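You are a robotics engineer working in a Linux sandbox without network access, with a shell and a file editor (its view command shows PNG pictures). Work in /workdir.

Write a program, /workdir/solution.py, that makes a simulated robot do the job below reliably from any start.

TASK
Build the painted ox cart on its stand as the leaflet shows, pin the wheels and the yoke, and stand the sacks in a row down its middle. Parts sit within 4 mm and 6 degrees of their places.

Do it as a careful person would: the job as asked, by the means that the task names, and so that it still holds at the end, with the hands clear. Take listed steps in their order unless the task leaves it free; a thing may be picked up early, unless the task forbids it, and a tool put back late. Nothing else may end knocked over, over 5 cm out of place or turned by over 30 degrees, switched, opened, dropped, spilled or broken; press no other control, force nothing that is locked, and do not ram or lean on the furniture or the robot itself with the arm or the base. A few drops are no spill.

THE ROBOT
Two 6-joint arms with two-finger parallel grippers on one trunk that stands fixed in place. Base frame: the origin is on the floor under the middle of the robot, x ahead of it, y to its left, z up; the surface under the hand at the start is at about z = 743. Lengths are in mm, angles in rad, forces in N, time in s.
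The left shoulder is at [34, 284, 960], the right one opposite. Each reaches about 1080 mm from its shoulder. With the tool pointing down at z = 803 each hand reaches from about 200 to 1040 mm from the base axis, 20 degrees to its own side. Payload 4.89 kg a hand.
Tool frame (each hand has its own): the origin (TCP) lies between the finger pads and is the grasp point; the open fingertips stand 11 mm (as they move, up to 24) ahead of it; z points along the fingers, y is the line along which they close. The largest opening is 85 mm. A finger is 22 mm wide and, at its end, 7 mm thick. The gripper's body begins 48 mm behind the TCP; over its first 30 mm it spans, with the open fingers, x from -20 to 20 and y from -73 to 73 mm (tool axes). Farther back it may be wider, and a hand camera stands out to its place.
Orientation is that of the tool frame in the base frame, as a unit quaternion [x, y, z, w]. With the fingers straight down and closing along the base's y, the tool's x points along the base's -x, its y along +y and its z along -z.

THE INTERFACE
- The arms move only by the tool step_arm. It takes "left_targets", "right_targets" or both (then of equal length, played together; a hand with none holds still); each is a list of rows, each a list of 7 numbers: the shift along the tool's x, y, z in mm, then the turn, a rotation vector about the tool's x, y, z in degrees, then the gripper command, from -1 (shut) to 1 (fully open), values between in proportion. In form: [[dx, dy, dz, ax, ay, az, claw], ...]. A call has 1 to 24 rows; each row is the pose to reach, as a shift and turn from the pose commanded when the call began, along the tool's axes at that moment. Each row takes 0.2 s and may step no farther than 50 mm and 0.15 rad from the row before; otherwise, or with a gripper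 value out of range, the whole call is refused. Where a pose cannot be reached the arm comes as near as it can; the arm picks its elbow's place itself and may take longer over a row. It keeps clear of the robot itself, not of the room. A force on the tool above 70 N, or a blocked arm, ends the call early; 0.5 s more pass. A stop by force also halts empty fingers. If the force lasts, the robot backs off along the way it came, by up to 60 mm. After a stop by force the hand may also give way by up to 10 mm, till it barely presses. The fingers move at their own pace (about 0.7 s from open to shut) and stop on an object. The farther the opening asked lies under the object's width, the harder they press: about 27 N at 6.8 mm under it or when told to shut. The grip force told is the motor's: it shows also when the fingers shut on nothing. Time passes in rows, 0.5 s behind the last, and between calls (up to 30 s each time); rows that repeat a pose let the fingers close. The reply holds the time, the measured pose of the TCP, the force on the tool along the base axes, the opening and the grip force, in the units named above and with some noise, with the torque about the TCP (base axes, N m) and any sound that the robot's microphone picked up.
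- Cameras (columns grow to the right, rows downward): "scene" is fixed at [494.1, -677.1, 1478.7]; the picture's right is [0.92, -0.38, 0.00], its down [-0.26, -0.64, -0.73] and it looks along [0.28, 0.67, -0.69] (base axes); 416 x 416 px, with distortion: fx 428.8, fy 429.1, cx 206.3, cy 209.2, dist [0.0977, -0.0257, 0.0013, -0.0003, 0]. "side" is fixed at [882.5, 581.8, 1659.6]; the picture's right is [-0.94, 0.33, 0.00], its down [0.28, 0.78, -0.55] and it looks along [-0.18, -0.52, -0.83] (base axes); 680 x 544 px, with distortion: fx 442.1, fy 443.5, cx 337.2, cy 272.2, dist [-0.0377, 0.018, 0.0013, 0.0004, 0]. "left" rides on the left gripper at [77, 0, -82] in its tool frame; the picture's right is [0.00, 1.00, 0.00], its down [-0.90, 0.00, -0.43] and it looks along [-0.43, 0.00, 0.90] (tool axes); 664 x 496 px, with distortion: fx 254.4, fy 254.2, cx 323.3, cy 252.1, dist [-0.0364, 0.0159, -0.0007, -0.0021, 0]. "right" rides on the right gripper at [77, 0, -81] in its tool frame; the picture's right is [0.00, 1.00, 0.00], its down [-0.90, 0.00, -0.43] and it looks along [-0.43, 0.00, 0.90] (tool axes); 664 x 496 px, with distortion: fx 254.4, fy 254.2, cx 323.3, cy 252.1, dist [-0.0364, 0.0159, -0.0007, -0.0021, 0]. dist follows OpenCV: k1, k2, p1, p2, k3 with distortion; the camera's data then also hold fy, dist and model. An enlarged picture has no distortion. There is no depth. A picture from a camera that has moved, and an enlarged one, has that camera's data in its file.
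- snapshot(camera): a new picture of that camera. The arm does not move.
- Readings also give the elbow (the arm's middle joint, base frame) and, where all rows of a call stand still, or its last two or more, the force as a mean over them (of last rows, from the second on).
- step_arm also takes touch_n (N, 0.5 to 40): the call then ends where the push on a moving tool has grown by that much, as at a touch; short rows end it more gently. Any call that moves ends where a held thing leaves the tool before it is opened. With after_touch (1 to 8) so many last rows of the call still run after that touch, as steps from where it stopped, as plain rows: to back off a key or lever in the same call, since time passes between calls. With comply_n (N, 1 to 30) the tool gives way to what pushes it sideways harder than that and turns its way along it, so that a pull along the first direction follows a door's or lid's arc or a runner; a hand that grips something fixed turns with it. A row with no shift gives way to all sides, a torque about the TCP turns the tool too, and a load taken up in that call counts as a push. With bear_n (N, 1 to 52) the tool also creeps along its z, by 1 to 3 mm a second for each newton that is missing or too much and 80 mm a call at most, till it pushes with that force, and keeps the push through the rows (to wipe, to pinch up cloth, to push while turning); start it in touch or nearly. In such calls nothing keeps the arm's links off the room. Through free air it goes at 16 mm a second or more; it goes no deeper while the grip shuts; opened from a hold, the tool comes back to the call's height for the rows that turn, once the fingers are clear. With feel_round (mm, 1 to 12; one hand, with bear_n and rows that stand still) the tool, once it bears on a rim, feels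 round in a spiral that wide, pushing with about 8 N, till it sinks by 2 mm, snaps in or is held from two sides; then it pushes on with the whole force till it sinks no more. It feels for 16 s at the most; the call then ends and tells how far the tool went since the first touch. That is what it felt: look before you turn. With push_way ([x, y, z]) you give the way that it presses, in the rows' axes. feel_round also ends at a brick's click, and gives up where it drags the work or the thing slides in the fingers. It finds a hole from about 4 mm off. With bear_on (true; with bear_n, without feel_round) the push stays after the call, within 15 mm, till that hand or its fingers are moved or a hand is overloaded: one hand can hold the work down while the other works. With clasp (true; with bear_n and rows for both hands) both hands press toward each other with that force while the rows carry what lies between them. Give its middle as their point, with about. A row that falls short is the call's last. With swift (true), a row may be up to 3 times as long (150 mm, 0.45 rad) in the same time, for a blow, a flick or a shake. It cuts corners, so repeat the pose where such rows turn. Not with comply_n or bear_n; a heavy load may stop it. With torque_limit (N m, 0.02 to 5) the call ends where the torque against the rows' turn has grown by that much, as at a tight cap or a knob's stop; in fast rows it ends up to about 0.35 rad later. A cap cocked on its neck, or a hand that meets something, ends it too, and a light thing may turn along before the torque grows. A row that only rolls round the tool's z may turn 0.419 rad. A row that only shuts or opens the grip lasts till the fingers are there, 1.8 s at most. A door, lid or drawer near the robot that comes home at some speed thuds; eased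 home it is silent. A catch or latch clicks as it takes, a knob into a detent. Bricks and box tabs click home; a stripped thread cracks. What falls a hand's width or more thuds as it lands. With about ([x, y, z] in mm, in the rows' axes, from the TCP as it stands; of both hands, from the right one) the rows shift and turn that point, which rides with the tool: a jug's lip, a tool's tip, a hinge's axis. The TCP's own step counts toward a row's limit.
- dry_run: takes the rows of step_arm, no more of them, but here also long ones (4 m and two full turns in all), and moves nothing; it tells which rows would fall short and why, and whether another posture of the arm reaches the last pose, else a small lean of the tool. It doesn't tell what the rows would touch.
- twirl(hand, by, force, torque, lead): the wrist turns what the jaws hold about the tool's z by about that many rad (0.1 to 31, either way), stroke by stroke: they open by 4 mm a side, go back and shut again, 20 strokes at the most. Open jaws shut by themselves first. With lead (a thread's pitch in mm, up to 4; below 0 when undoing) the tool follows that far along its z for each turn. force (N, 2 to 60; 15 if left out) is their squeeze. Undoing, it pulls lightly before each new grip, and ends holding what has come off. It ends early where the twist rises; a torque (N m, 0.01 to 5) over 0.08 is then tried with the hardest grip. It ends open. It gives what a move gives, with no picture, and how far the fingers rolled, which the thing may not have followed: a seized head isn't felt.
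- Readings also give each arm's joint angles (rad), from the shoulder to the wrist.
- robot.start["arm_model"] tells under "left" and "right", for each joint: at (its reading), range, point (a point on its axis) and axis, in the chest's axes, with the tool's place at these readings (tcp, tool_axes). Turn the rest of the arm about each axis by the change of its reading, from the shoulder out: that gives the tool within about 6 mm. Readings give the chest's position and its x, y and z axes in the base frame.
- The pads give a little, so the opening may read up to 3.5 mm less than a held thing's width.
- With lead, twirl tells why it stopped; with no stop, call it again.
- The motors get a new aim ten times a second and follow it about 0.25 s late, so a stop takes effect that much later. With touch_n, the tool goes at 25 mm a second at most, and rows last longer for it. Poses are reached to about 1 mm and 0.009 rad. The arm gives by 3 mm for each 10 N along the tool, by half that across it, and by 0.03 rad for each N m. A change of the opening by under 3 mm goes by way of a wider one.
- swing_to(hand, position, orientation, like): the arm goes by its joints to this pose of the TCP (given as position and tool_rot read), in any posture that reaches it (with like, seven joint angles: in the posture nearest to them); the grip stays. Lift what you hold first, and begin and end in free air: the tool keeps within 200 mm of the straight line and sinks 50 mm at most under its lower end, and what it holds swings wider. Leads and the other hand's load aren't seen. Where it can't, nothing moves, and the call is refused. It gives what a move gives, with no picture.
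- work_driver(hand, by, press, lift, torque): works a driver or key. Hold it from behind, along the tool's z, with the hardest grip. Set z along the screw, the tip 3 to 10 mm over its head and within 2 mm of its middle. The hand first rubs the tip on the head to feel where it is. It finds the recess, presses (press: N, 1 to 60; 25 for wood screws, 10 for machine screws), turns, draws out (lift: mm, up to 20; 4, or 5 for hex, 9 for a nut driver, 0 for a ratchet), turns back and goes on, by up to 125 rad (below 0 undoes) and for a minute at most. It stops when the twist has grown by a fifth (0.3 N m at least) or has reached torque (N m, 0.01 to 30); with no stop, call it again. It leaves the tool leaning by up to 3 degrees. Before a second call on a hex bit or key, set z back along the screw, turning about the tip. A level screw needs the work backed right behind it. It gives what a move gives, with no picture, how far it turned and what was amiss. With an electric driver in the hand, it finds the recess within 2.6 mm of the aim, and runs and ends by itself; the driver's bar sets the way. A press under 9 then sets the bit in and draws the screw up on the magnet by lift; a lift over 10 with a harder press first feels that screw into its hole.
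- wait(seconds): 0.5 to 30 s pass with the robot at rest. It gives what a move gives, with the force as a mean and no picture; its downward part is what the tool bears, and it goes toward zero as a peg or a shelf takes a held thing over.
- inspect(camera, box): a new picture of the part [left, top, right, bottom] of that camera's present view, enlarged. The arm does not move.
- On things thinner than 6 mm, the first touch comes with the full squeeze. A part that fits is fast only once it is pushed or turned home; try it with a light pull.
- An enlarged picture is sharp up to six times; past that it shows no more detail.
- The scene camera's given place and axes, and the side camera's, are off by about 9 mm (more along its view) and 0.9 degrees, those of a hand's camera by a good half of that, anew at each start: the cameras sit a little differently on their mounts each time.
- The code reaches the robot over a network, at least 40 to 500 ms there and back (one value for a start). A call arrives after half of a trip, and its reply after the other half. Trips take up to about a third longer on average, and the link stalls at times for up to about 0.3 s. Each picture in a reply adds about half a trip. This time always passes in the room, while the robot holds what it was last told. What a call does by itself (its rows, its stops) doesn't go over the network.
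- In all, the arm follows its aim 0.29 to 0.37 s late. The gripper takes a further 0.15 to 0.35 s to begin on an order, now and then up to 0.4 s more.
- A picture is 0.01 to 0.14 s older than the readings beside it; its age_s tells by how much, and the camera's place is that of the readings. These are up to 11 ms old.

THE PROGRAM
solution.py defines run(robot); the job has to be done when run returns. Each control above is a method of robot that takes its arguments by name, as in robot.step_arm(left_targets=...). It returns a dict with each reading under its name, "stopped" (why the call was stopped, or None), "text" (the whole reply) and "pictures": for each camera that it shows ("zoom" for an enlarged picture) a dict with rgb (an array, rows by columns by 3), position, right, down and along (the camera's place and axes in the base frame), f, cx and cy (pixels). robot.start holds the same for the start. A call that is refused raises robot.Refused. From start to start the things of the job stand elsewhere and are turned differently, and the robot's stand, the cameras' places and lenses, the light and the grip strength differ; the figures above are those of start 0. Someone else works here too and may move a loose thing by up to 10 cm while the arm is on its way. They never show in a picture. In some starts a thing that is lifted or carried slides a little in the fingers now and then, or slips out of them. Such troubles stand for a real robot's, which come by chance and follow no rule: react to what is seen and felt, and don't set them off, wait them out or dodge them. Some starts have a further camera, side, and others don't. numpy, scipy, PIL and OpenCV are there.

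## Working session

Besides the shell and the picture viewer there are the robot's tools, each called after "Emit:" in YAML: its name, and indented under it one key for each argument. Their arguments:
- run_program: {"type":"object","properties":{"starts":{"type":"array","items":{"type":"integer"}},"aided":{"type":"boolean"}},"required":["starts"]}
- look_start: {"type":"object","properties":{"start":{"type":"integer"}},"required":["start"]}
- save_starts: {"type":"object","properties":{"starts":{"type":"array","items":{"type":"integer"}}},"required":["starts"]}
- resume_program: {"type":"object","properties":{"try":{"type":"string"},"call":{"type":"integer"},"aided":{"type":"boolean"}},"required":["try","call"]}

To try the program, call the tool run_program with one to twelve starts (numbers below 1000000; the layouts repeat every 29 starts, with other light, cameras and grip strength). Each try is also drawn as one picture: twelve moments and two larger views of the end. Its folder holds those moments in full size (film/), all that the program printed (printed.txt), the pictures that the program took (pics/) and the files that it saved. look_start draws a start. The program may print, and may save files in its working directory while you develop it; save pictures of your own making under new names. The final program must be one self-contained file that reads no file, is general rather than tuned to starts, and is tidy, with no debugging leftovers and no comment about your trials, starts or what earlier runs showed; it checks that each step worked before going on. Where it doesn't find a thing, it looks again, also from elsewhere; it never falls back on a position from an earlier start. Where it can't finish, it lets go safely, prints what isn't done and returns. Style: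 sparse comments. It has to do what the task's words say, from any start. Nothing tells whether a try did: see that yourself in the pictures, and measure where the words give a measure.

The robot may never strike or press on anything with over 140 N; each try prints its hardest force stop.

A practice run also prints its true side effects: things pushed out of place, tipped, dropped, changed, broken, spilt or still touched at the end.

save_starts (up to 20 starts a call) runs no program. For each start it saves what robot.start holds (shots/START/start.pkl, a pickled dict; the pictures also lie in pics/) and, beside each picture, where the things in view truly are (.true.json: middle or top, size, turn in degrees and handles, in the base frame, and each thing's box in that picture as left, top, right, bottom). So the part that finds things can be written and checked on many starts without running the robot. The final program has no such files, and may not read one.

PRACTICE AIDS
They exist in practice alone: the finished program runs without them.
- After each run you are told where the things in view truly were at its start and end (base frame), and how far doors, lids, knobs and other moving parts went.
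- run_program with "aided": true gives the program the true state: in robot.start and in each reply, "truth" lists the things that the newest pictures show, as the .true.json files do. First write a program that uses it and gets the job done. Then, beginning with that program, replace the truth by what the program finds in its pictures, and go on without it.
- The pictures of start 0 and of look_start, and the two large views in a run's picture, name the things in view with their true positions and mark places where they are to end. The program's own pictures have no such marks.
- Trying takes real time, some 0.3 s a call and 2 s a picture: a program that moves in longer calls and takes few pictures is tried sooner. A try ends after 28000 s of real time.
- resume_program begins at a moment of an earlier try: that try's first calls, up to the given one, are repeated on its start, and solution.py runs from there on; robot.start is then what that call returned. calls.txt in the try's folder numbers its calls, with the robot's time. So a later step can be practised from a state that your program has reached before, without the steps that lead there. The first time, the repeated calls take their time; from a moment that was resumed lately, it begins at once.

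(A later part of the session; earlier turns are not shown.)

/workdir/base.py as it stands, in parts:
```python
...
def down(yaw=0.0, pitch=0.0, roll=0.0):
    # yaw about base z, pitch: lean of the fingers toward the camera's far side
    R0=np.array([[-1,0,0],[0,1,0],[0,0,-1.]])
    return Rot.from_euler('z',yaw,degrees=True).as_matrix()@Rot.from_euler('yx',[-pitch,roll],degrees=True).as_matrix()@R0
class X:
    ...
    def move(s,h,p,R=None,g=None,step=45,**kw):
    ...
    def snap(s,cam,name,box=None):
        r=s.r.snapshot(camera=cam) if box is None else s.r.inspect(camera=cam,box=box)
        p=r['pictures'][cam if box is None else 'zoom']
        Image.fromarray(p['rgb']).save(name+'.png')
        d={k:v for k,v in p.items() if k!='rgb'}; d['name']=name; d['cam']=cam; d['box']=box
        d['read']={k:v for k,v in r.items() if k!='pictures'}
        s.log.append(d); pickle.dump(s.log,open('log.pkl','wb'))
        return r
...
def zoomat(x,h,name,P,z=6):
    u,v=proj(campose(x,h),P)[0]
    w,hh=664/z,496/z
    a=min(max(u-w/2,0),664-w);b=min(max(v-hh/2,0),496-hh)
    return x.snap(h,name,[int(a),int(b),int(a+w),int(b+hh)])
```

View /tmp/a.png

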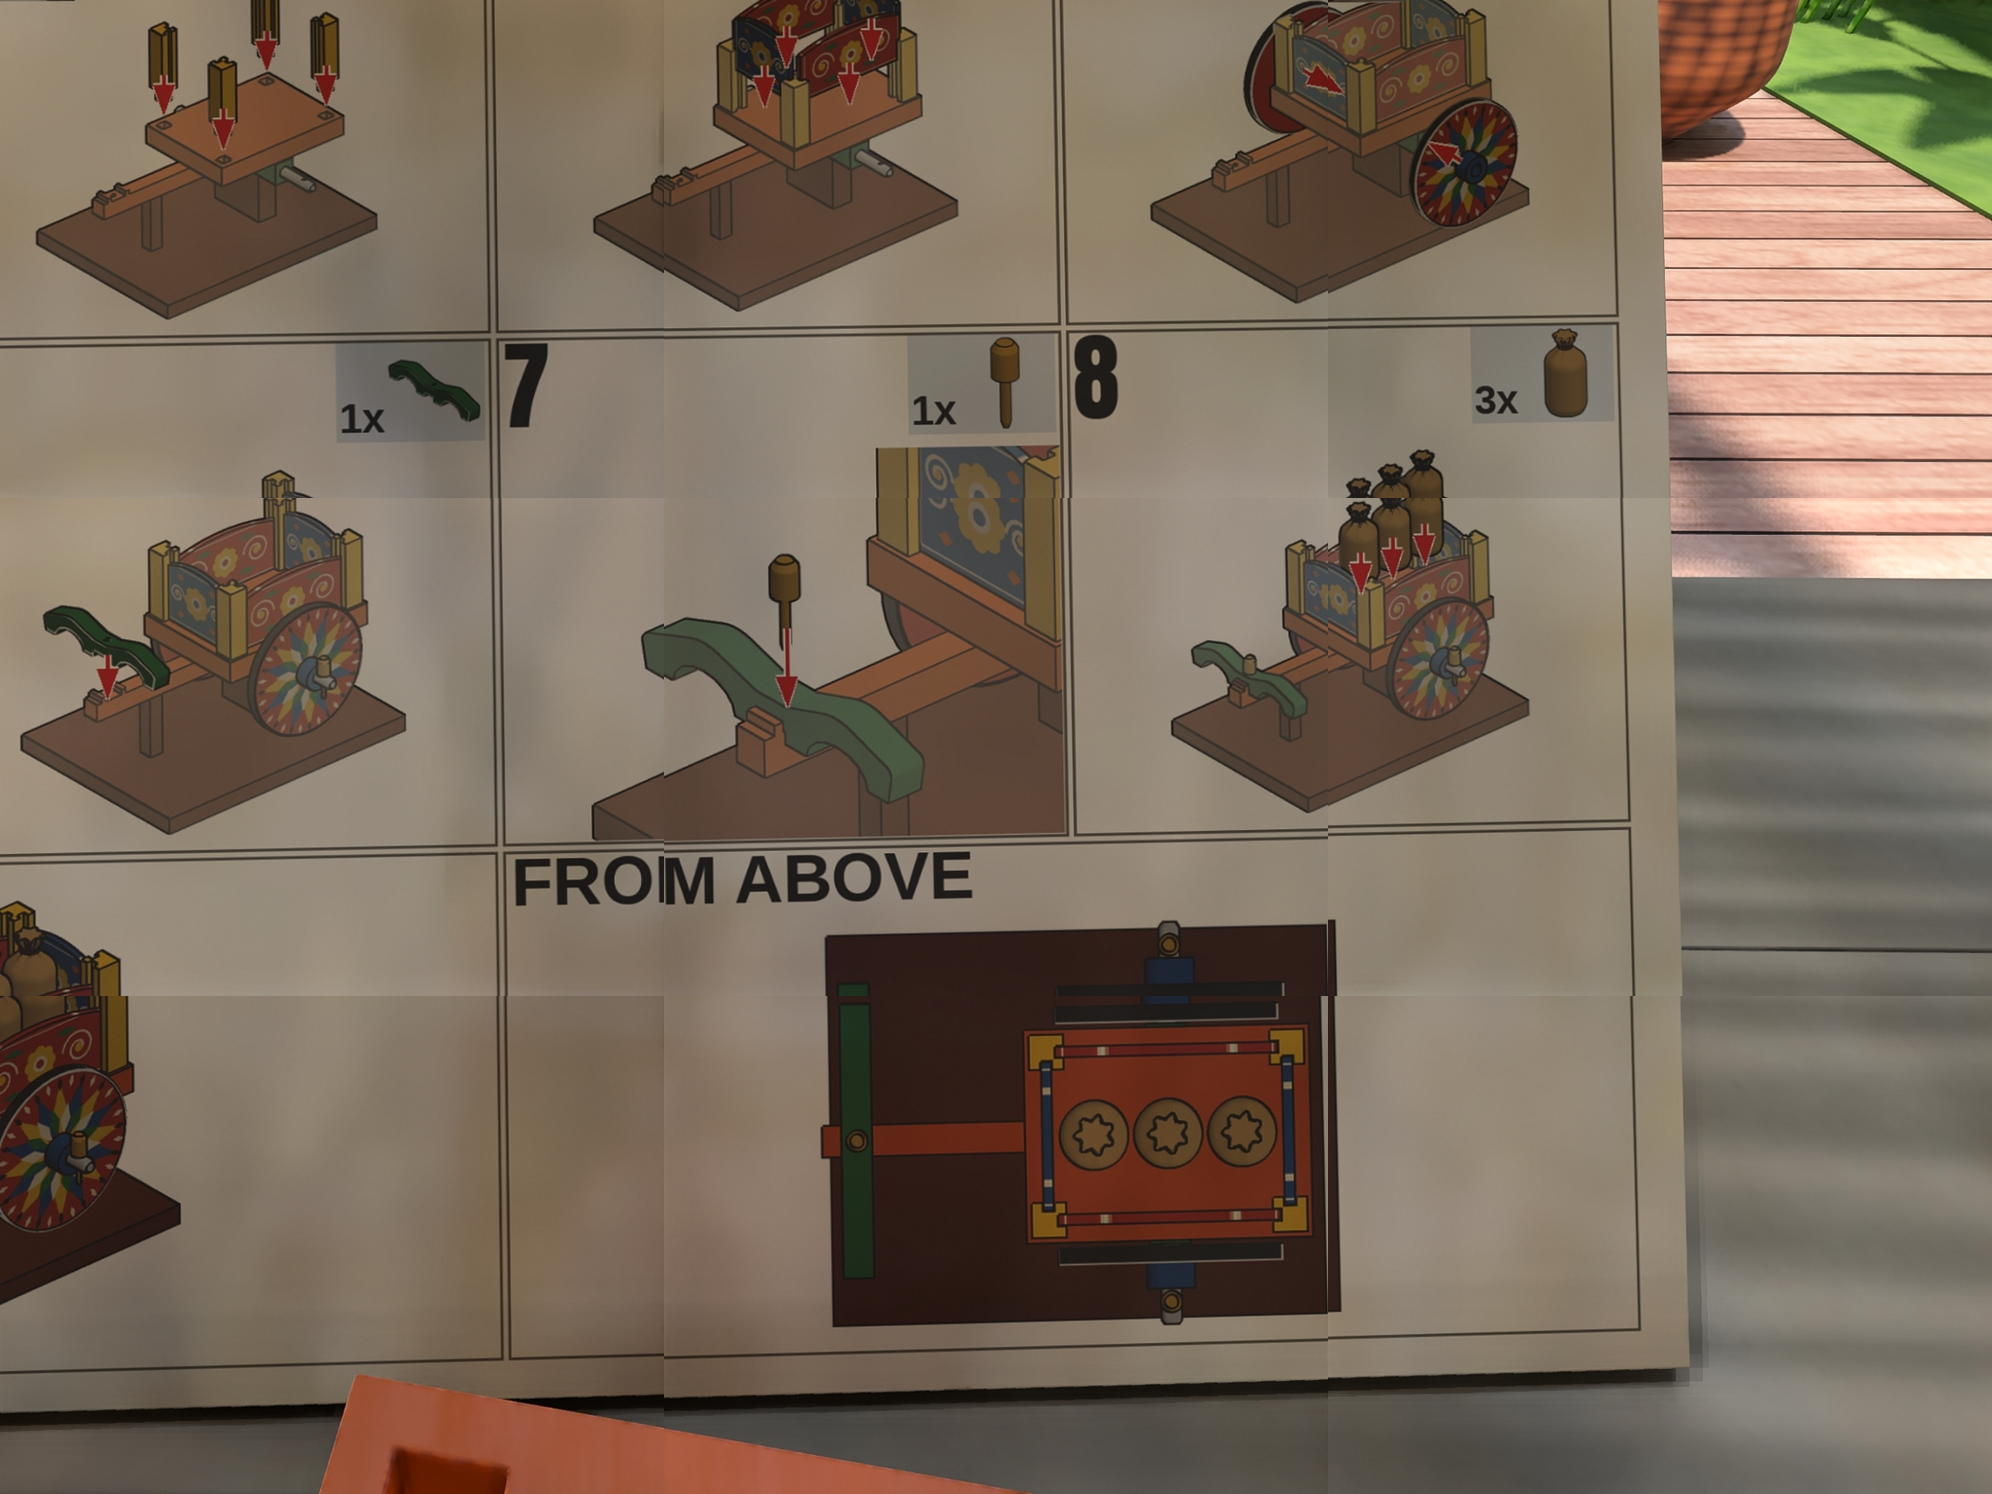

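```bash
cd /workdir; cat base.py > solution.py; cat >> solution.py <<'E'
def run(robot):
    x=X(robot)
    x.move('right',[600,-420,1100])
    L='left'
    # stand
    for i,(p,yaw,pit) in enumerate([([860,0,960],-8,-25),([800,20,960],-8,0),([740,20,940],-8,-25),([850,90,930],-98,10),([860,-60,940],82,10),([690,80,900],-90,10)]):
        x.move(L,[x.p[L][0],x.p[L][1],1000]); x.move(L,[p[0],p[1],1000],down(yaw,pit)); x.move(L,p); robot.wait(seconds=0.5)
        x.snap(L,f's{i}')
        if i<2:
            x.snap(L,f's{i}z',[160,40,490,286])
            zoomat(x,L,f's{i}h',[790,60,863]);zoomat(x,L,f's{i}a',[850,-90,825]);
        if i in(2,5): zoomat(x,L,f's{i}t',[665,34,850],5)
        if i==3: zoomat(x,L,f's{i}a',[865,95,825],4)
        if i==4: zoomat(x,L,f's{i}a',[840,-85,825],4)
    x.move(L,[690,80,1000]);
    x.move(L,[760,270,980],down(0,-25)); x.snap(L,'r0')
    zoomat(x,L,'r0a',[664,195,845]);zoomat(x,L,'r0b',[671,345,845]);zoomat(x,L,'r0c',[720,267,820],4);zoomat(x,L,'r0d',[722,407,749]);zoomat(x,L,'r0e',[822,320,850],3);zoomat(x,L,'r0f',[815,218,820],3)
    x.move(L,[680,270,900],down(0,10)); x.snap(L,'r1')
    zoomat(x,L,'r1a',[720,267,794],3)
    x.move(L,[680,270,1000]);x.move(L,[850,480,1000],down(-90,20));x.move(L,[850,480,840]);x.snap(L,'y0');zoomat(x,L,'y0a',[864,436,756],2.2);zoomat(x,L,'y0b',[822,320,816],3)
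    x.move(L,[725,430,830],down(-31,0));x.snap(L,'p0');zoomat(x,L,'p0a',[722,407,749],4)
    x.move(L,[725,430,1000]);x.move(L,[600,400,1100],down())
    R='right'
    x.move(R,[560,-200,900],down(0,20));x.snap(R,'k0');zoomat(x,R,'k0a',[594,-163,784],2.5)
    x.move(R,[780,-260,980],down(-20,-25)); x.snap(R,'rr0')
    zoomat(x,R,'rr0a',[737,-171,845]);zoomat(x,R,'rr0b',[682,-311,845]);zoomat(x,R,'rr0c',[702,-261,790])
E
```

```text
(no output)
```

Emit:
run_program:
  starts: [0]

```text
start 0: the program ran to its end; ended at 67 s after 72 calls; force stops 0; side effects: none; picture: runs/005_start0/film.png
truly, at the start (base frame, mm): cart stand middle [795.0, 16.0, 803.0], turned -98.0 degrees; painted wheel middle [822.0, 320.0, 816.0], turned -2.0 degrees; brass pin middle [551.0, -50.0, 749.0], turned 172.0 degrees; cart side middle [815.0, 218.0, 791.0], turned -3.0 degrees; cart gate middle [720.0, 267.0, 794.0], turned -93.0 degrees; painted wheel middle [830.0, -349.0, 816.0], turned 158.0 degrees; brass pin middle [702.0, -261.0, 770.0], turned -111.0 degrees; cart side middle [866.0, -253.0, 791.0], turned -21.0 degrees; cart gate middle [758.0, -260.0, 794.0], turned -111.0 degrees; grooved stake middle [671.0, 345.0, 801.0], turned -93.0 degrees; grooved stake middle [664.0, 195.0, 801.0], turned -93.0 degrees; grooved stake middle [737.0, -171.0, 801.0], turned 69.0 degrees; grooved stake middle [682.0, -311.0, 801.0], turned 69.0 degrees; ox yoke middle [864.0, 436.0, 756.0], turned 6.0 degrees; brass pin middle [722.0, 407.0, 749.0], turned 59.0 degrees; little coffee sack middle [594.0, -163.0, 784.0], turned -52.0 degrees
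truly, at the end (base frame, mm): cart stand middle [795.0, 16.0, 803.0], turned -98.0 degrees; painted wheel middle [822.0, 320.0, 816.0], turned -2.0 degrees; brass pin middle [551.0, -50.0, 749.0], turned 172.0 degrees; cart side middle [815.0, 218.0, 791.0], turned -3.0 degrees; cart gate middle [720.0, 267.0, 794.0], turned -93.0 degrees; painted wheel middle [830.0, -349.0, 816.0], turned 158.0 degrees; brass pin middle [702.0, -261.0, 770.0], turned -111.0 degrees; cart side middle [866.0, -253.0, 791.0], turned -21.0 degrees; cart gate middle [758.0, -260.0, 794.0], turned -111.0 degrees; grooved stake middle [671.0, 345.0, 801.0], turned -93.0 degrees; grooved stake middle [664.0, 195.0, 801.0], turned -93.0 degrees; grooved stake middle [737.0, -171.0, 801.0], turned 69.0 degrees; grooved stake middle [682.0, -311.0, 801.0], turned 69.0 degrees; ox yoke middle [864.0, 436.0, 756.0], turned 6.0 degrees; brass pin middle [722.0, 407.0, 749.0], turned 59.0 degrees; little coffee sack middle [594.0, -163.0, 784.0], turned -52.0 degrees
   20. 1000.] got [658.4, 74.9, 981.3] None [0.309, 0.649, 0.0, 1.07, 1.443, 1.518, 0.211] 18.0 []
left cmd [740.  20. 940.] got [668.1, 74.7, 920.8] None [0.305, 0.705, 0.0, 1.133, 1.562, 1.518, 0.206] 19.3 []
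left cmd [ 740.   20. 1000.] got [658.8, 74.0, 983.4] None [0.311, 0.649, 0.0, 1.063, 1.438, 1.518, 0.211] 22.4 []
left cmd [ 850.   90. 1000.] got [763.5, 150.1, 996.0] None [0.134, 0.541, 0.0, 1.309, 2.014, 1.407, -1.531] 25.7 []
left cmd [850.  90. 930.] got [775.8, 148.4, 925.8] None [0.134, 0.628, 0.0, 1.36, 2.15, 1.407, -1.531] 27.0 []
left cmd [ 850.   90. 1000.] got [763.9, 147.5, 996.3] None [0.138, 0.545, 0.0, 1.304, 2.012, 1.408, -1.525] 30.1 []
left cmd [ 860.  -60. 1000.] got [772.1, 68.7, 998.5] None [0.298, 0.778, 0.0, 0.845, 1.599, 1.6, -3.06] 33.4 []
left cmd [860. -60. 940.] got [780.5, 67.3, 938.2] None [0.297, 0.822, 0.0, 0.92, 1.717, 1.599, -3.06] 34.7 []
left cmd [ 860.  -60. 1000.] got [771.5, 68.2, 994.9] None [0.298, 0.778, 0.0, 0.853, 1.607, 1.599, -3.056] 37.8 []
left cmd [ 690.   80. 1000.] got [771.0, 65.9, 994.7] None [0.304, 0.778, 0.0, 0.852, 1.607, 1.609, -3.06] 38.7 []
left cmd [690.  80. 900.] got [786.5, 65.6, 895.6] None [0.298, 0.869, 0.0, 0.946, 1.789, 1.607, -3.056] 40.2 []
left cmd [ 690.   80. 1000.] got [771.9, 65.4, 996.7] None [0.304, 0.782, 0.0, 0.843, 1.602, 1.607, -3.06] 43.5 []
left cmd [760. 270. 980.] got [865.5, 6.0, 998.0] None [0.398, 1.196, 0.0, 0.115, 1.436, 1.84, -2.103] 45.6 []
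left cmd [680. 270. 900.] got [866.7, 8.1, 995.7] None [0.391, 1.215, 0.0, 0.077, 1.412, 1.82, -2.11] 48.7 []
left cmd [ 680.  270. 1000.] got [857.1, 2.4, 1013.8] None [0.401, 1.218, 0.0, 0.019, 1.36, 1.822, -2.1] 50.4 []
left cmd [ 850.  480. 1000.] got [856.4, 0.7, 1012.0] None [0.401, 1.194, 0.0, 0.075, 1.389, 1.82, -2.115] 51.5 []
left cmd [850. 480. 840.] got [927.8, 59.4, 883.9] None [0.312, 1.384, 0.0, 0.024, 1.55, 1.808, -2.208] 53.5 []
left cmd [725. 430. 830.] got [826.9, 140.2, 851.5] None [0.333, 0.869, 0.0, 1.306, 2.545, 2.094, -1.237] 57.0 []
left cmd [ 725.  430. 1000.] got [750.5, 77.6, 989.0] None [0.454, 0.634, 0.0, 1.321, 2.255, 2.133, -1.11] 59.3 []
left cmd [ 600.  400. 1100.] got [609.0, 127.4, 1053.9] None [0.483, 0.255, 0.0, 1.707, 2.243, 2.136, -0.534] 61.0 []
right cmd [ 560. -200.  900.] got [559.7, -199.7, 901.2] None [0.199, 0.201, 0.0, 2.171, 2.716, 1.642, 0.187] 63.3 []
right cmd [ 780. -260.  980.] got [780.9, -258.7, 983.0] None [-0.009, 0.895, 0.0, 0.634, 1.117, 1.429, 0.311] 66.3 []
```

```bash
cd /workdir; cat > /tmp/k.py <<'E'
import pickle,numpy as np
from scipy.spatial.transform import Rotation as Rot
np.set_printoptions(precision=3,suppress=True,linewidth=200)
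st=pickle.load(open('shots/0/start.pkl','rb'))
def fk(m,q):
    R=np.eye(3);t=np.zeros(3)
    for a,p,q0,qq in zip(m['axis'],m['point'],m['at'],q):
        a=np.array(a);p=np.array(p)
        if np.linalg.norm(a)<.5: continue
        r=Rot.from_rotvec(a/np.linalg.norm(a)*(qq-q0)).as_matrix()
        t=t+R@(p-r@p);R=R@r
    return R@np.array(m['tcp'])+t+[0,0,960],R@np.array(m['tool_axes']).T
L=pickle.load(open('runs/005_start0/log.pkl','rb'))
for d in L:
    if d['box'] is None:
        h=d['cam'];r=d['read']
        p,R=fk(st['arm_model'][h],r[h+'_joint angles'])
        Rm=Rot.from_quat(r[h+'_tool_rot']).as_matrix()
        C=np.c_[d['right'],d['down'],d['along']]
        print(d['name'],r[h+'_position'],p-r[h+'_position'],np.degrees(Rot.from_matrix(R@Rm.T).as_rotvec()),Rm.T@(d['position']-r[h+'_position']),Rm.T@d['along'],Rm.T@d['right'])
print(L[0]['read'].keys()); print(L[0])
for s in (1,2,3):
    st=pickle.load(open(f'shots/{s}/start.pkl','rb'))
    for h in ('left','right'):
        m=st['arm_model'][h]
        p,R=fk(m,[0]*7);print(s,h,p,R.round(3).tolist(), m['range'][1])
        d=st['pictures'][h];Rm=Rot.from_quat(st[h+'_tool_rot']).as_matrix()
        print(Rm.T@(d['position']-st[h+'_position']),Rm.T@d['along'],d['f'],d['fy'],d['cx'],d['cy'],d['dist'])
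E
python3 /tmp/k.py; head -c 1500 runs/005_start0/printed.txt
```

```text
right cmd [ 600. -420. 1100.] got [601.8, -419.3, 1100.1] None [-0.25, 0.082, 0.0, 1.593, 1.677, 1.569, -0.248] 1.9 []
left cmd [ 625.8  174.5 1000. ] got [624.1, 173.9, 1000.1] None [0.192, 0.307, 0.0, 1.583, 1.89, 1.571, 0.192] 3.1 []
left cmd [ 860.    0. 1000.] got [778.9, 61.8, 1000.5] None [0.281, 1.169, 0.0, 0.051, 0.944, 1.524, 0.185] 5.1 []
left cmd [860.  -0. 960.] got [785.3, 62.3, 960.2] None [0.278, 1.107, 0.0, 0.284, 1.112, 1.524, 0.183] 6.3 []
left cmd [ 860.    0. 1000.] got [779.7, 62.8, 999.2] None [0.279, 1.169, 0.0, 0.056, 0.949, 1.524, 0.185] 9.8 []
left cmd [ 800.   20. 1000.] got [720.3, 78.9, 990.7] None [0.309, 0.546, 0.0, 1.306, 2.004, 1.611, 0.216] 11.7 []
left cmd [800.  20. 960.] got [724.2, 79.7, 948.1] None [0.305, 0.586, 0.0, 1.354, 2.093, 1.611, 0.213] 12.8 []
left cmd [ 800.   20. 1000.] got [717.6, 79.5, 986.7] None [0.309, 0.543, 0.0, 1.321, 2.016, 1.611, 0.216] 16.3 []
left cmd [ 740.   20. 1000.] got [658.4, 74.9, 981.3] None [0.309, 0.649, 0.0, 1.07, 1.443, 1.518, 0.211] 18.0 []
left cmd [740.  20. 940.] got [668.1, 74.7, 920.8] None [0.305, 0.705, 0.0, 1.133, 1.562, 1.518, 0.206] 19.3 []
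left cmd [ 740.   20. 1000.] got [658.8, 74.0, 983.4] None [0.311, 0.649, 0.0, 1.063, 1.438, 1.518, 0.211] 22.4 []
left cmd [ 850.   90. 1000.] got [763.5, 150.1, 996.0] None [0.134, 0.541, 0.0, 1.309, 2.014, 1.407, -1.531] 25.7 []
left cmd [850.  90. 930.] got [775.8, 148.4, 925.8] None [0.134, 0.628, 0.0, 1.36, 2.15, 1.407, -1.531] 27.0 []
left cmd [ Traceback (most recent call last):
  File "/tmp/k.py", line 17, in <module>
    p,R=fk(st['arm_model'][h],r[h+'_joint angles'])
                              ~^^^^^^^^^^^^^^^^^^^
KeyError: 'left_joint angles'
```

```bash
cd /workdir; cat > /tmp/k2.py <<'E'
exec(open('/tmp/k.py').read().split("L=pickle")[0])
L=pickle.load(open('runs/005_start0/log.pkl','rb'))
print(L[0]);print(L[1])
import re
for l in open('runs/005_start0/printed.txt'):
    m=re.match(r'(\w+) cmd .* got (\[.*?\]) \S+ (\[.*?\])',l)
    h=m[1];p,R=fk(st['arm_model'][h],eval(m[3]));print(h,m[2],p-eval(m[2]))
for s in (1,2,3):
    st=pickle.load(open(f'shots/{s}/start.pkl','rb'))
    for h in ('left','right'):
        m=st['arm_model'][h]
        p,R=fk(m,[0]*7);print(s,h,p,R.round(3).tolist(), m['range'][1])
        d=st['pictures'][h];Rm=Rot.from_quat(st[h+'_tool_rot']).as_matrix()
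        print(Rm.T@(d['position']-st[h+'_position']),Rm.T@d['along'],d['f'],d['fy'],d['cx'],d['cy'],d['dist'])
E
python3 /tmp/k2.py; cd runs/005_start0;  python3 -c "
import cv2,numpy as np
I=[cv2.imread(f'{i}.png')[:496] for i in 'k0 k0a rr0 rr0a rr0b rr0c'.split()]
cv2.imwrite('/tmp/a.png',np.vstack([np.hstack(I[i*3:i*3+3]) for i in range(2)]))
"
```

```text
{'position': array([ 733. ,   65.8, 1059.7]), 'right': array([0.09 , 0.996, 0.005]), 'down': array([ 0.983, -0.089,  0.163]), 'along': array([ 0.163, -0.01 , -0.987]), 'f': 254.4, 'cx': 323.3, 'cy': 252.1, 'fy': 254.2, 'dist': array([-0.036,  0.016, -0.001, -0.002,  0.   ]), 'model': 'radial', 'age_s': 0.048, 'name': 's0', 'cam': 'left', 'box': None, 'read': {'stopped': None, 'text': 'taken', 'taken': ''}}
{'position': array([ 733. ,   65.8, 1059.7]), 'right': array([0.09 , 0.996, 0.005]), 'down': array([ 0.983, -0.089,  0.163]), 'along': array([ 0.163, -0.01 , -0.987]), 'f': 501.7, 'cx': 326.3, 'cy': 428.7, 'age_s': 0.033, 'name': 's0z', 'cam': 'left', 'box': [160, 40, 490, 286], 'read': {'stopped': None, 'text': '1.97 times; it has an f, cx and cy of its own', '1.97 times; it has an f, cx and cy of its own': ''}}
right [601.8, -419.3, 1100.1] [ 0.288 -0.388  0.891]
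left [624.1, 173.9, 1000.1] [-0.114 -0.001 -0.058]
left [778.9, 61.8, 1000.5] [-0.648 -0.392  0.525]
left [785.3, 62.3, 960.2] [-0.464 -0.309  0.042]
left [779.7, 62.8, 999.2] [-0.089 -0.139 -0.017]
left [720.3, 78.9, 990.7] [-0.077 -0.127 -0.245]
left [724.2, 79.7, 948.1] [0.774 0.649 0.692]
left [717.6, 79.5, 986.7] [ 0.315  0.01  -0.097]
left [658.4, 74.9, 981.3] [-0.148  0.036 -0.407]
left [668.1, 74.7, 920.8] [ 0.052 -0.052 -0.44 ]
left [658.8, 74.0, 983.4] [-0.368 -0.54   0.269]
left [763.5, 150.1, 996.0] [0.141 0.084 0.953]
left [775.8, 148.4, 925.8] [-0.32   0.187 -0.336]
left [763.9, 147.5, 996.3] [ 0.025 -0.078 -0.025]
left [772.1, 68.7, 998.5] [ 0.112 -0.233 -0.528]
left [780.5, 67.3, 938.2] [-0.751 -0.573 -0.078]
left [771.5, 68.2, 994.9] [ 0.473  0.088 -0.066]
left [771.0, 65.9, 994.7] [-0.169  0.35   0.7  ]
left [786.5, 65.6, 895.6] [ 0.258  0.171 -0.455]
left [771.9, 65.4, 996.7] [ 0.045 -0.007 -0.557]
left [865.5, 6.0, 998.0] [-0.295  0.011 -0.771]
left [866.7, 8.1, 995.7] [-0.443 -0.752 -0.706]
left [857.1, 2.4, 1013.8] [ 0.19  -0.548  1.056]
left [856.4, 0.7, 1012.0] [ 0.372  0.862 -0.034]
left [927.8, 59.4, 883.9] [ 0.107 -0.298 -0.21 ]
left [826.9, 140.2, 851.5] [0.261 0.727 0.836]
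left [750.5, 77.6, 989.0] [ 0.477 -0.237  0.377]
left [609.0, 127.4, 1053.9] [ 0.149 -0.239 -0.789]
right [559.7, -199.7, 901.2] [-0.103 -0.438  0.184]
right [780.9, -258.7, 983.0] [-0.524  0.398 -0.334]
1 left [ 160.034   44.    1777.082] [[-1.0, 0.0, 0.0], [-0.0, 0.0, -1.0], [-0.0, -1.0, -0.0]] [-1.65806, 1.95477]
[ 77.8   1.  -80.7] [-0.43  -0.002  0.903] 254.4 254.2 323.3 252.1 [-0.036  0.016 -0.001 -0.002  0.   ]
1 right [ 160.232  -43.983 1776.999] [[-1.0, -0.0, 0.0], [0.0, -0.0, 1.0], [-0.0, 1.0, 0.0]] [-1.65806, 1.95477]
[ 78.1   0.1 -81.9] [-0.43  -0.001  0.903] 254.4 254.2 323.3 252.1 [-0.036  0.016 -0.001 -0.002  0.   ]
2 left [ 160.085   43.984 1777.055] [[-1.0, 0.0, 0.0], [-0.0, -0.0, -1.0], [-0.0, -1.0, 0.0]] [-1.65806, 1.95477]
[ 75.8   0.8 -81.1] [-0.429  0.     0.903] 254.4 254.2 323.3 252.1 [-0.036  0.016 -0.001 -0.002  0.   ]
2 right [ 160.092  -44.013 1776.957] [[-1.0, 0.0, -0.0], [-0.0, -0.0, 1.0], [0.0, 1.0, 0.0]] [-1.65806, 1.95477]
[ 76.8   1.3 -81.8] [-0.43   0.001  0.903] 254.4 254.2 323.3 252.1 [-0.036  0.016 -0.001 -0.002  0.   ]
3 left [ 160.125   43.867 1776.892] [[-1.0, 0.0, 0.0], [-0.0, 0.0, -1.0], [-0.0, -1.0, -0.0]] [-1.65806, 1.95477]
[ 77.1   1.1 -81.2] [-0.429 -0.001  0.903] 254.4 254.2 323.3 252.1 [-0.036  0.016 -0.001 -0.002  0.   ]
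3 right [ 159.953  -44.004 1777.042] [[-1.0, -0.0, 0.0], [0.0, -0.0, 1.0], [-0.0, 1.0, 0.0]] [-1.65806, 1.95477]
[ 77.5   0.9 -81.6] [-0.429 -0.     0.903] 254.4 254.2 323.3 252.1 [-0.036  0.016 -0.001 -0.002  0.   ]
```

View /tmp/a.png

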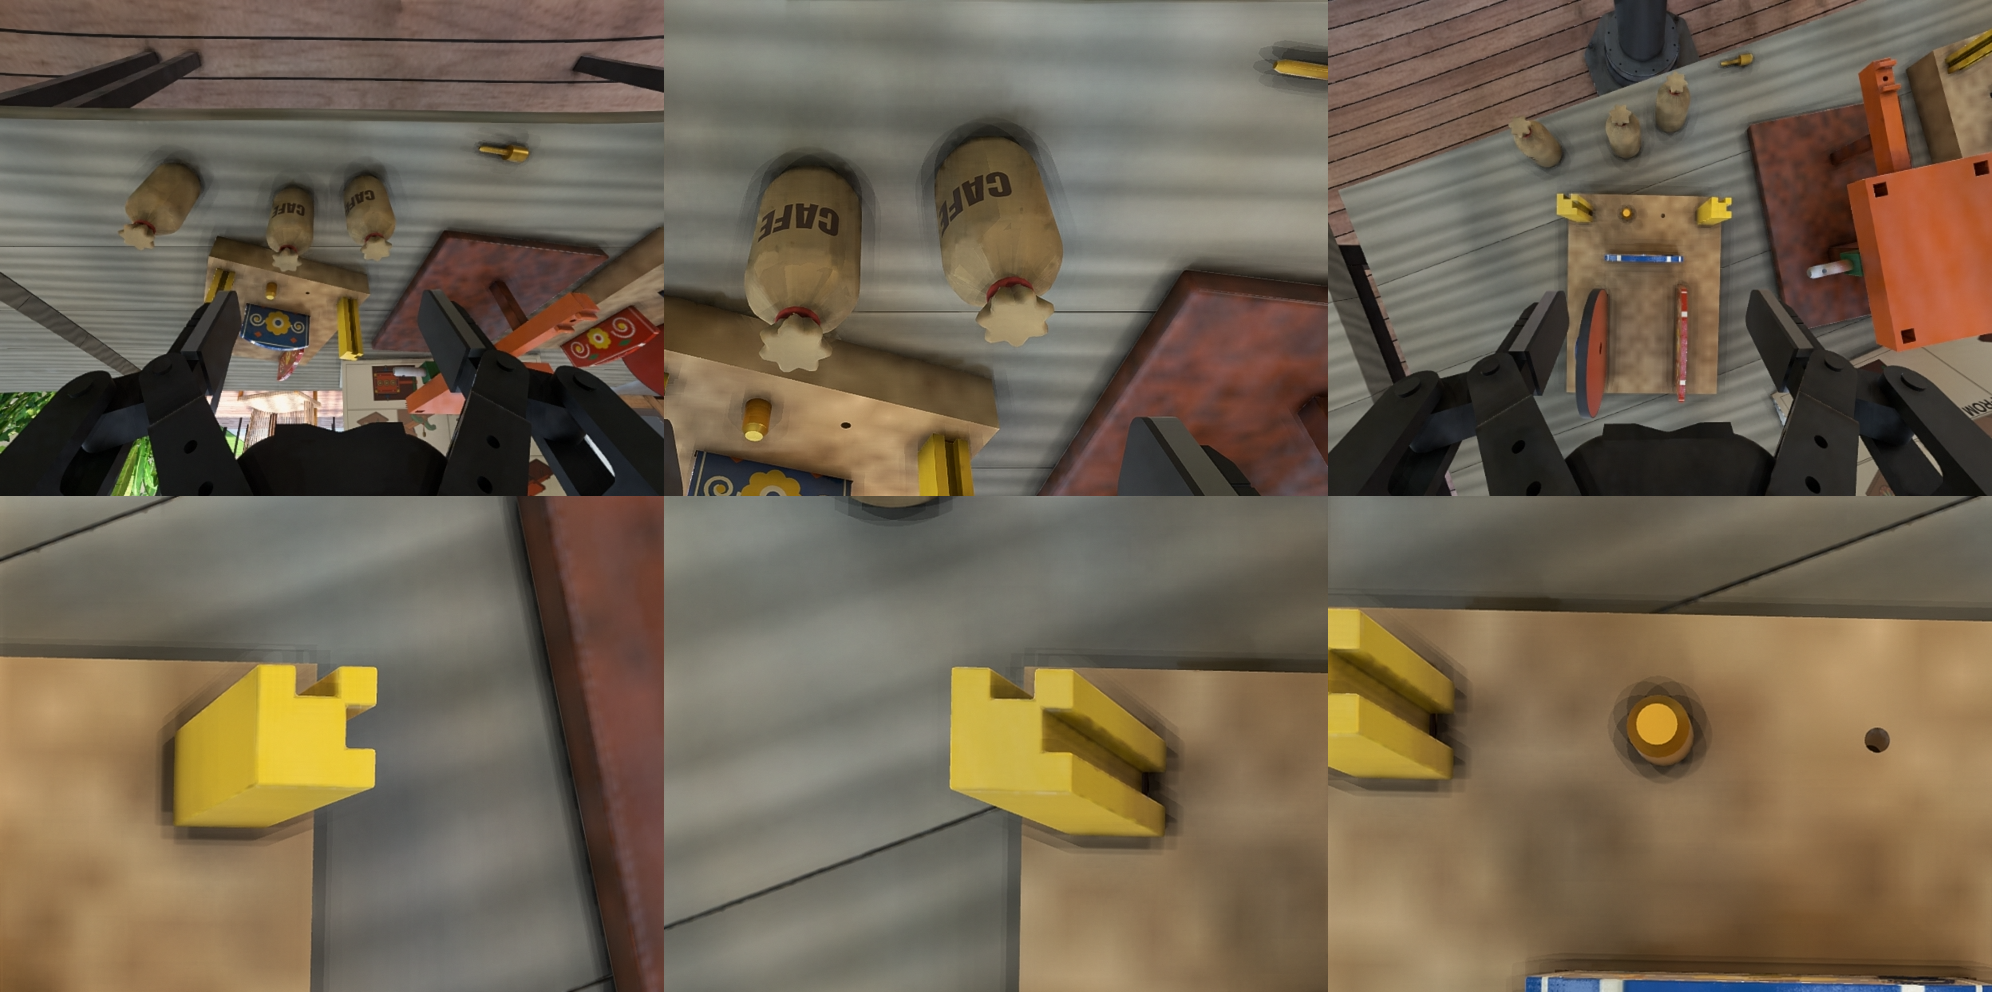

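```bash
cd /workdir; cat > kin.py <<'E'
import numpy as np
from scipy.spatial.transform import Rotation as Rot
def rx(a): c,s=np.cos(a),np.sin(a); return np.array([[1,0,0],[0,c,-s],[0,s,c]])
def ry(a): c,s=np.cos(a),np.sin(a); return np.array([[c,0,s],[0,1,0],[-s,0,c]])
def rz(a): c,s=np.cos(a),np.sin(a); return np.array([[c,-s,0],[s,c,0],[0,0,1]])
MIR=np.diag([1,-1,1.])
T0=np.array([[-1,0,0],[0,0,-1],[0,-1,0.]])
def ik(h,p,R):
    if h=='right': p=MIR@p; R=MIR@R@MIR
    w=p-242*R[:,2]-[60,420,960]
    d=np.hypot(w[0],w[1])
    if d<140: return None
    q1=-(np.arctan2(w[1],w[0])+np.arcsin(134/d))
    A=rz(q1); w=A@w; Rl=A@R; z=Rl[:,2]
    q6=np.arccos(np.clip(-z[1],-1,1)); phi=np.arctan2(-z[0],-z[2])
    M=(ry(phi)@rx(q6)@T0).T@Rl
    q7=-np.arctan2(M[1,0],M[0,0])
    a,b=w[0]-100*np.cos(phi),w[2]+100*np.sin(phi)
    c=(a*a+b*b-425**2-392**2)/(2*425*392)
    if abs(c)>1: return None
    q4=np.arccos(c); q2=np.arctan2(a,b)-np.arctan2(392*np.sin(q4),425+392*c)
    return np.array([q1,q2,0,q4,q2+q4-phi,q6,q7])
E
cat > /tmp/k3.py <<'E'
exec(open('/tmp/k.py').read().split("L=pickle")[0])
from kin import *
for h in ('left','right'):
    for q in ([.3,.6,0,1.2,2.2,1.3,-1.0],[-.3,.2,0,1.7,1.2,2.0,2.0]):
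        p,R=fk(st['arm_model'][h],q);print(ik(h,p,R),q)
E
PYTHONPATH=. python3 /tmp/k3.py
cat kin.py > base.py; cat >> base.py <<'E'
import cv2, pickle, os, time
from PIL import Image
np.set_printoptions(precision=2,suppress=True,linewidth=200)
def down(yaw=0.0, pitch=0.0, roll=0.0):
    return rz(np.radians(yaw))@rx(np.radians(roll))@ry(-np.radians(pitch))@np.diag([-1,1,-1.])
class X:
    def __init__(s,robot):
        s.r=robot; s.last=robot.start; s.n=0
        s.p={h:np.array(robot.start[h+'_position'],float) for h in('left','right')}
        s.R={h:Rot.from_quat(robot.start[h+'_tool_rot']).as_matrix() for h in('left','right')}
        s.g={'left':1,'right':1}
        s.log=[]
    def meas(s,h): return np.array(s.last[h+'_position']),Rot.from_quat(s.last[h+'_tool_rot']).as_matrix()
    def err(s,h):
        p,R=s.meas(h); return p-s.p[h],np.degrees(Rot.from_matrix(R@s.R[h].T).as_rotvec())
    def move(s,h,p,R=None,g=None,step=45,hold=2,say=True,**kw):
        if R is None: R=s.R[h]
        if g is None: g=s.g[h]
        p=np.array(p,float)
        q=ik(h,p,R)
        if q is None or q[3]<0.2 or abs(q[6])>3.03:
            print('UNREACHABLE',h,p,q); return None
        while True:
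            d=s.R[h].T@(p-s.p[h]); rv=Rot.from_matrix(s.R[h].T@R).as_rotvec()
            n=max(1,int(np.ceil(max(np.linalg.norm(d)/step,np.linalg.norm(rv)/0.14))))
            m=min(n,24-hold)
            rows=[[*(d*i/n),*np.degrees(rv*i/n),g] for i in range(1,m+1)]
            rows+=[rows[-1]]*hold
            r=s.r.step_arm(**{h+'_targets':[[float(v) for v in x] for x in rows]},**kw)
            s.p[h]=s.p[h]+s.R[h]@(d*m/n); s.R[h]=s.R[h]@Rot.from_rotvec(rv*m/n).as_matrix(); s.g[h]=g
            s.last=r
            if say: print(h,'cmd',s.p[h].round(1),'err',*s.err(h),r['stopped'],r['time'])
            if r['stopped']: s.p[h],s.R[h]=s.meas(h)
            if m==n or r['stopped']: return r
    def wait(s,t=.5): s.last=s.r.wait(seconds=t); return s.last
    def snap(s,cam,name,box=None):
        r=s.r.snapshot(camera=cam) if box is None else s.r.inspect(camera=cam,box=box)
        p=r['pictures'][cam if box is None else 'zoom']
        Image.fromarray(p['rgb']).save(name+'.png')
        d={k:v for k,v in p.items() if k!='rgb'}; d['name']=name; d['cam']=cam; d['box']=box
        d['read']={k:v for k,v in s.last.items() if k!='pictures'}
        s.log.append(d); pickle.dump(s.log,open('log.pkl','wb'))
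        return r
def proj(pic,P):
    d=np.atleast_2d(np.array(P,float))-pic['position']
    x=d@pic['right'];y=d@pic['down'];z=d@pic['along']
    return np.c_[pic['cx']+pic['f']*x/z,pic['cy']+pic['f']*y/z]
def campose(x,h):
    p,R=x.meas(h)
    return dict(position=p+R@np.array([77,0,-81.5]),right=R@np.array([0,1,0.]),down=R@np.array([-.902,0,-.431]),along=R@np.array([-.431,0,.902]),f=254.4,cx=323.3,cy=252.1)
def zoomat(x,h,name,P,z=6):
    u,v=proj(campose(x,h),P)[0]
    w,hh=664/z,496/z
    a=min(max(u-w/2,0),664-w);b=min(max(v-hh/2,0),496-hh)
    return x.snap(h,name,[int(a),int(b),int(a+w),int(b+hh)])
E
cat base.py > solution.py; cat >> solution.py <<'E'
def run(robot):
    x=X(robot)
    x.move('right',[600,-420,1100])
    L='left'
    x.move(L,[760,100,1000],down(-8,10))
    for i in range(4): x.wait(); print(x.last['time'],*x.err(L),x.last['left_force'],x.last['left_wrist_torque'])
    for d in ([.3,0,0],[.3,0,0],[.3,0,0],[-.3,0,0],[-.3,0,0],[-.3,0,0],[0,.3,0],[0,.3,0],[0,-.3,0],[0,-.3,0],[0,0,.5],[0,0,-.5],[0,0,-20],[0,0,20]):
        x.move(L,x.p[L]+d)
    for d in (.3,.3,-.3,-.3):
        x.move(L,x.p[L],rz(np.radians(d))@x.R[L])
    print(x.last['text'])
    for i,(p,yaw,pit) in enumerate([([840,30,960],-8,10),([770,60,960],-8,0),([700,40,930],-8,-10),([860,100,930],-98,20),([800,100,960],-150,-10),([690,100,900],-90,10),([760,100,980],80,-10)]):
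        x.move(L,[x.p[L][0],x.p[L][1],980]); x.move(L,[p[0],p[1],980],down(yaw,pit)); x.move(L,p); x.wait()
        x.snap(L,f's{i}')
        zoomat(x,L,f's{i}z',[845,10,863],2)
        if i in (0,1,3,4): zoomat(x,L,f's{i}h',[787,63,863])
        if i in(2,5,6): zoomat(x,L,f's{i}t',[665,34,850],5)
        if i in(0,3,4): zoomat(x,L,f's{i}a',[865,95,825],4)
    x.move(L,[690,80,1000],down());
    x.move(L,[760,270,980],down(0,-25)); x.snap(L,'r0')
    zoomat(x,L,'r0a',[664,195,845]);zoomat(x,L,'r0b',[671,345,845]);zoomat(x,L,'r0c',[720,267,820],4);zoomat(x,L,'r0d',[722,407,749]);zoomat(x,L,'r0e',[822,320,850],3);zoomat(x,L,'r0f',[815,218,820],3)
    x.move(L,[680,270,900],down(0,10)); x.snap(L,'r1')
    zoomat(x,L,'r1a',[720,267,794],3)
    x.move(L,[680,270,1000]);x.move(L,[850,480,1000],down(-90,20));x.move(L,[850,480,840]);x.snap(L,'y0');zoomat(x,L,'y0a',[864,436,756],2.2);zoomat(x,L,'y0b',[822,320,816],3)
    x.move(L,[725,430,830],down(-31,0));x.snap(L,'p0');zoomat(x,L,'p0a',[722,407,749],4)
E
```

```text
[ 0.3  0.6  0.   1.2  2.2  1.3 -1. ] [0.3, 0.6, 0, 1.2, 2.2, 1.3, -1.0]
[-0.3  0.2  0.   1.7  1.2  2.   2. ] [-0.3, 0.2, 0, 1.7, 1.2, 2.0, 2.0]
[ 0.3  0.6  0.   1.2  2.2  1.3 -1. ] [0.3, 0.6, 0, 1.2, 2.2, 1.3, -1.0]
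[-0.3  0.2  0.   1.7  1.2  2.   2. ] [-0.3, 0.2, 0, 1.7, 1.2, 2.0, 2.0]
```

Emit:
run_program:
  starts: [0]

```text
start 0: the program ran to its end; ended at 108 s after 97 calls; force stops 0; side effects: none; picture: runs/006_start0/film.png
truly, at the start (base frame, mm): cart stand middle [795.0, 16.0, 803.0], turned -98.0 degrees; painted wheel middle [822.0, 320.0, 816.0], turned -2.0 degrees; brass pin middle [551.0, -50.0, 749.0], turned 172.0 degrees; cart side middle [815.0, 218.0, 791.0], turned -3.0 degrees; cart gate middle [720.0, 267.0, 794.0], turned -93.0 degrees; painted wheel middle [830.0, -349.0, 816.0], turned 158.0 degrees; brass pin middle [702.0, -261.0, 770.0], turned -111.0 degrees; cart side middle [866.0, -253.0, 791.0], turned -21.0 degrees; cart gate middle [758.0, -260.0, 794.0], turned -111.0 degrees; grooved stake middle [671.0, 345.0, 801.0], turned -93.0 degrees; grooved stake middle [664.0, 195.0, 801.0], turned -93.0 degrees; grooved stake middle [737.0, -171.0, 801.0], turned 69.0 degrees; grooved stake middle [682.0, -311.0, 801.0], turned 69.0 degrees; ox yoke middle [864.0, 436.0, 756.0], turned 6.0 degrees; brass pin middle [722.0, 407.0, 749.0], turned 59.0 degrees; little coffee sack middle [594.0, -163.0, 784.0], turned -52.0 degrees
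truly, at the end (base frame, mm): cart stand middle [795.0, 16.0, 803.0], turned -98.0 degrees; painted wheel middle [822.0, 320.0, 816.0], turned -2.0 degrees; brass pin middle [551.0, -50.0, 749.0], turned 172.0 degrees; cart side middle [815.0, 218.0, 791.0], turned -3.0 degrees; cart gate middle [720.0, 267.0, 794.0], turned -93.0 degrees; painted wheel middle [830.0, -349.0, 816.0], turned 158.0 degrees; brass pin middle [702.0, -261.0, 770.0], turned -111.0 degrees; cart side middle [866.0, -253.0, 791.0], turned -21.0 degrees; cart gate middle [758.0, -260.0, 794.0], turned -111.0 degrees; grooved stake middle [671.0, 345.0, 801.0], turned -93.0 degrees; grooved stake middle [664.0, 195.0, 801.0], turned -93.0 degrees; grooved stake middle [737.0, -171.0, 801.0], turned 69.0 degrees; grooved stake middle [682.0, -311.0, 801.0], turned 69.0 degrees; ox yoke middle [864.0, 436.0, 756.0], turned 6.0 degrees; brass pin middle [722.0, 407.0, 749.0], turned 59.0 degrees; little coffee sack middle [594.0, -163.0, 784.0], turned -52.0 degrees
1, -0.23]
right_wrist_torque: [0.0, -0.02, 0.01]
right_width: 85.3
right_grasp_force: 0.0
right_joint angles: [-0.25, 0.082, 0.0, 1.593, 1.677, 1.569, -0.248]
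right_elbow: [96.3, -419.7, 1385.3]
left joints allow a turn about the tool's z of: [3.142, -2.793]
chest position: [-0.1, -0.2, 960.0]
chest axes: [[1.0, 0.0, 0.0], [0.0, 1.0, 0.0], [0.0, 0.0, 1.0]]
left cmd [760. 100. 980.] err [0.3 1.5 0.2] [-0.21  0.12 -0.08] None 33.8
left cmd [840.  30. 980.] err [-1.2  1.1 -1.6] [-0.21  0.12 -0.08] None 35.5
left cmd [840.  30. 960.] err [-1.2  0.5 -1.5] [-0.21  0.12 -0.08] None 36.8
left cmd [840.  30. 980.] err [-0.5  0.3 -1.9] [-0.21  0.12 -0.08] None 40.4
left cmd [770.  60. 980.] err [0.3 2.3 1.8] [-0.    0.   -0.02] None 42.0
left cmd [770.  60. 960.] err [ 1.   1.1 -0.5] [ 0.01  0.11 -0.02] None 43.3
left cmd [770.  60. 980.] err [-1.  -0.5  0.4] [ 0.01  0.11 -0.02] None 46.6
left cmd [700.  40. 980.] err [-0.3  2.1 -0.2] [-0.01  0.01 -0.06] None 48.2
left cmd [700.  40. 930.] err [-1.4  0.1  0.4] [-0.01  0.01 -0.06] None 49.7
left cmd [700.  40. 980.] err [ 0.3  2.8 -0.1] [-0.01  0.01 -0.06] None 53.2
left cmd [860. 100. 980.] err [0.7 0.5 0.7] [-0.07  0.09  0.08] None 56.7
left cmd [860. 100. 930.] err [1.6 2.5 1.1] [0.09 0.08 0.08] None 58.2
left cmd [860. 100. 980.] err [-0.3  1.8 -0.1] [0.09 0.08 0.08] None 62.0
left cmd [800. 100. 980.] err [-1.4 -0.9  1.2] [-0.08 -0.    0.13] None 64.8
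left cmd [800. 100. 960.] err [ 0.  -1.1 -0.4] [-0.12  0.11  0.24] None 66.1
left cmd [800. 100. 980.] err [-0.9  1.1 -1.9] [-0.12  0.11  0.24] None 69.7
left cmd [690. 100. 980.] err [-2.8  0.7  1.3] [-0.06 -0.01 -0.08] None 72.4
left cmd [690. 100. 900.] err [-3.7 -1.4  1.5] [-0.06 -0.01 -0.08] None 74.0
left cmd [690. 100. 980.] err [-0.2 -2.8  2.8] [-0.06 -0.01 -0.08] None 77.7
left cmd [760. 100. 980.] err [ 0.4  0.1 -0.3] [-0.02  0.01 -0.18] None 83.2
left cmd [760. 100. 980.] err [ 0.4  0.1 -0.2] [-0.02  0.01 -0.18] None 84.5
left cmd [ 690.   80. 1000.] err [-0.2  0.6 -0.3] [-0.    0.11  0.23] None 89.9
left cmd [760. 270. 980.] err [ 3.3 -1.6 -0.6] [ 0.02 -0.04  0.11] None 92.0
left cmd [680. 270. 900.] err [-0.5 -1.2 -2. ] [0.22 0.02 0.13] None 96.3
left cmd [ 680.  270. 1000.] err [-1.4  0.6 -0.3] [0.22 0.02 0.13] None 98.6
left cmd [ 850.  480. 1000.] err [-0.6  1.  -1.7] [0.13 0.04 0.24] None 102.1
left cmd [850. 480. 840.] err [-3.5  0.3 -0.2] [ 0.05 -0.04  0.25] None 104.0
left cmd [725. 430. 830.] err [-1.4  0.3 -0.2] [ 0.08 -0.14  0.15] None 107.7
```

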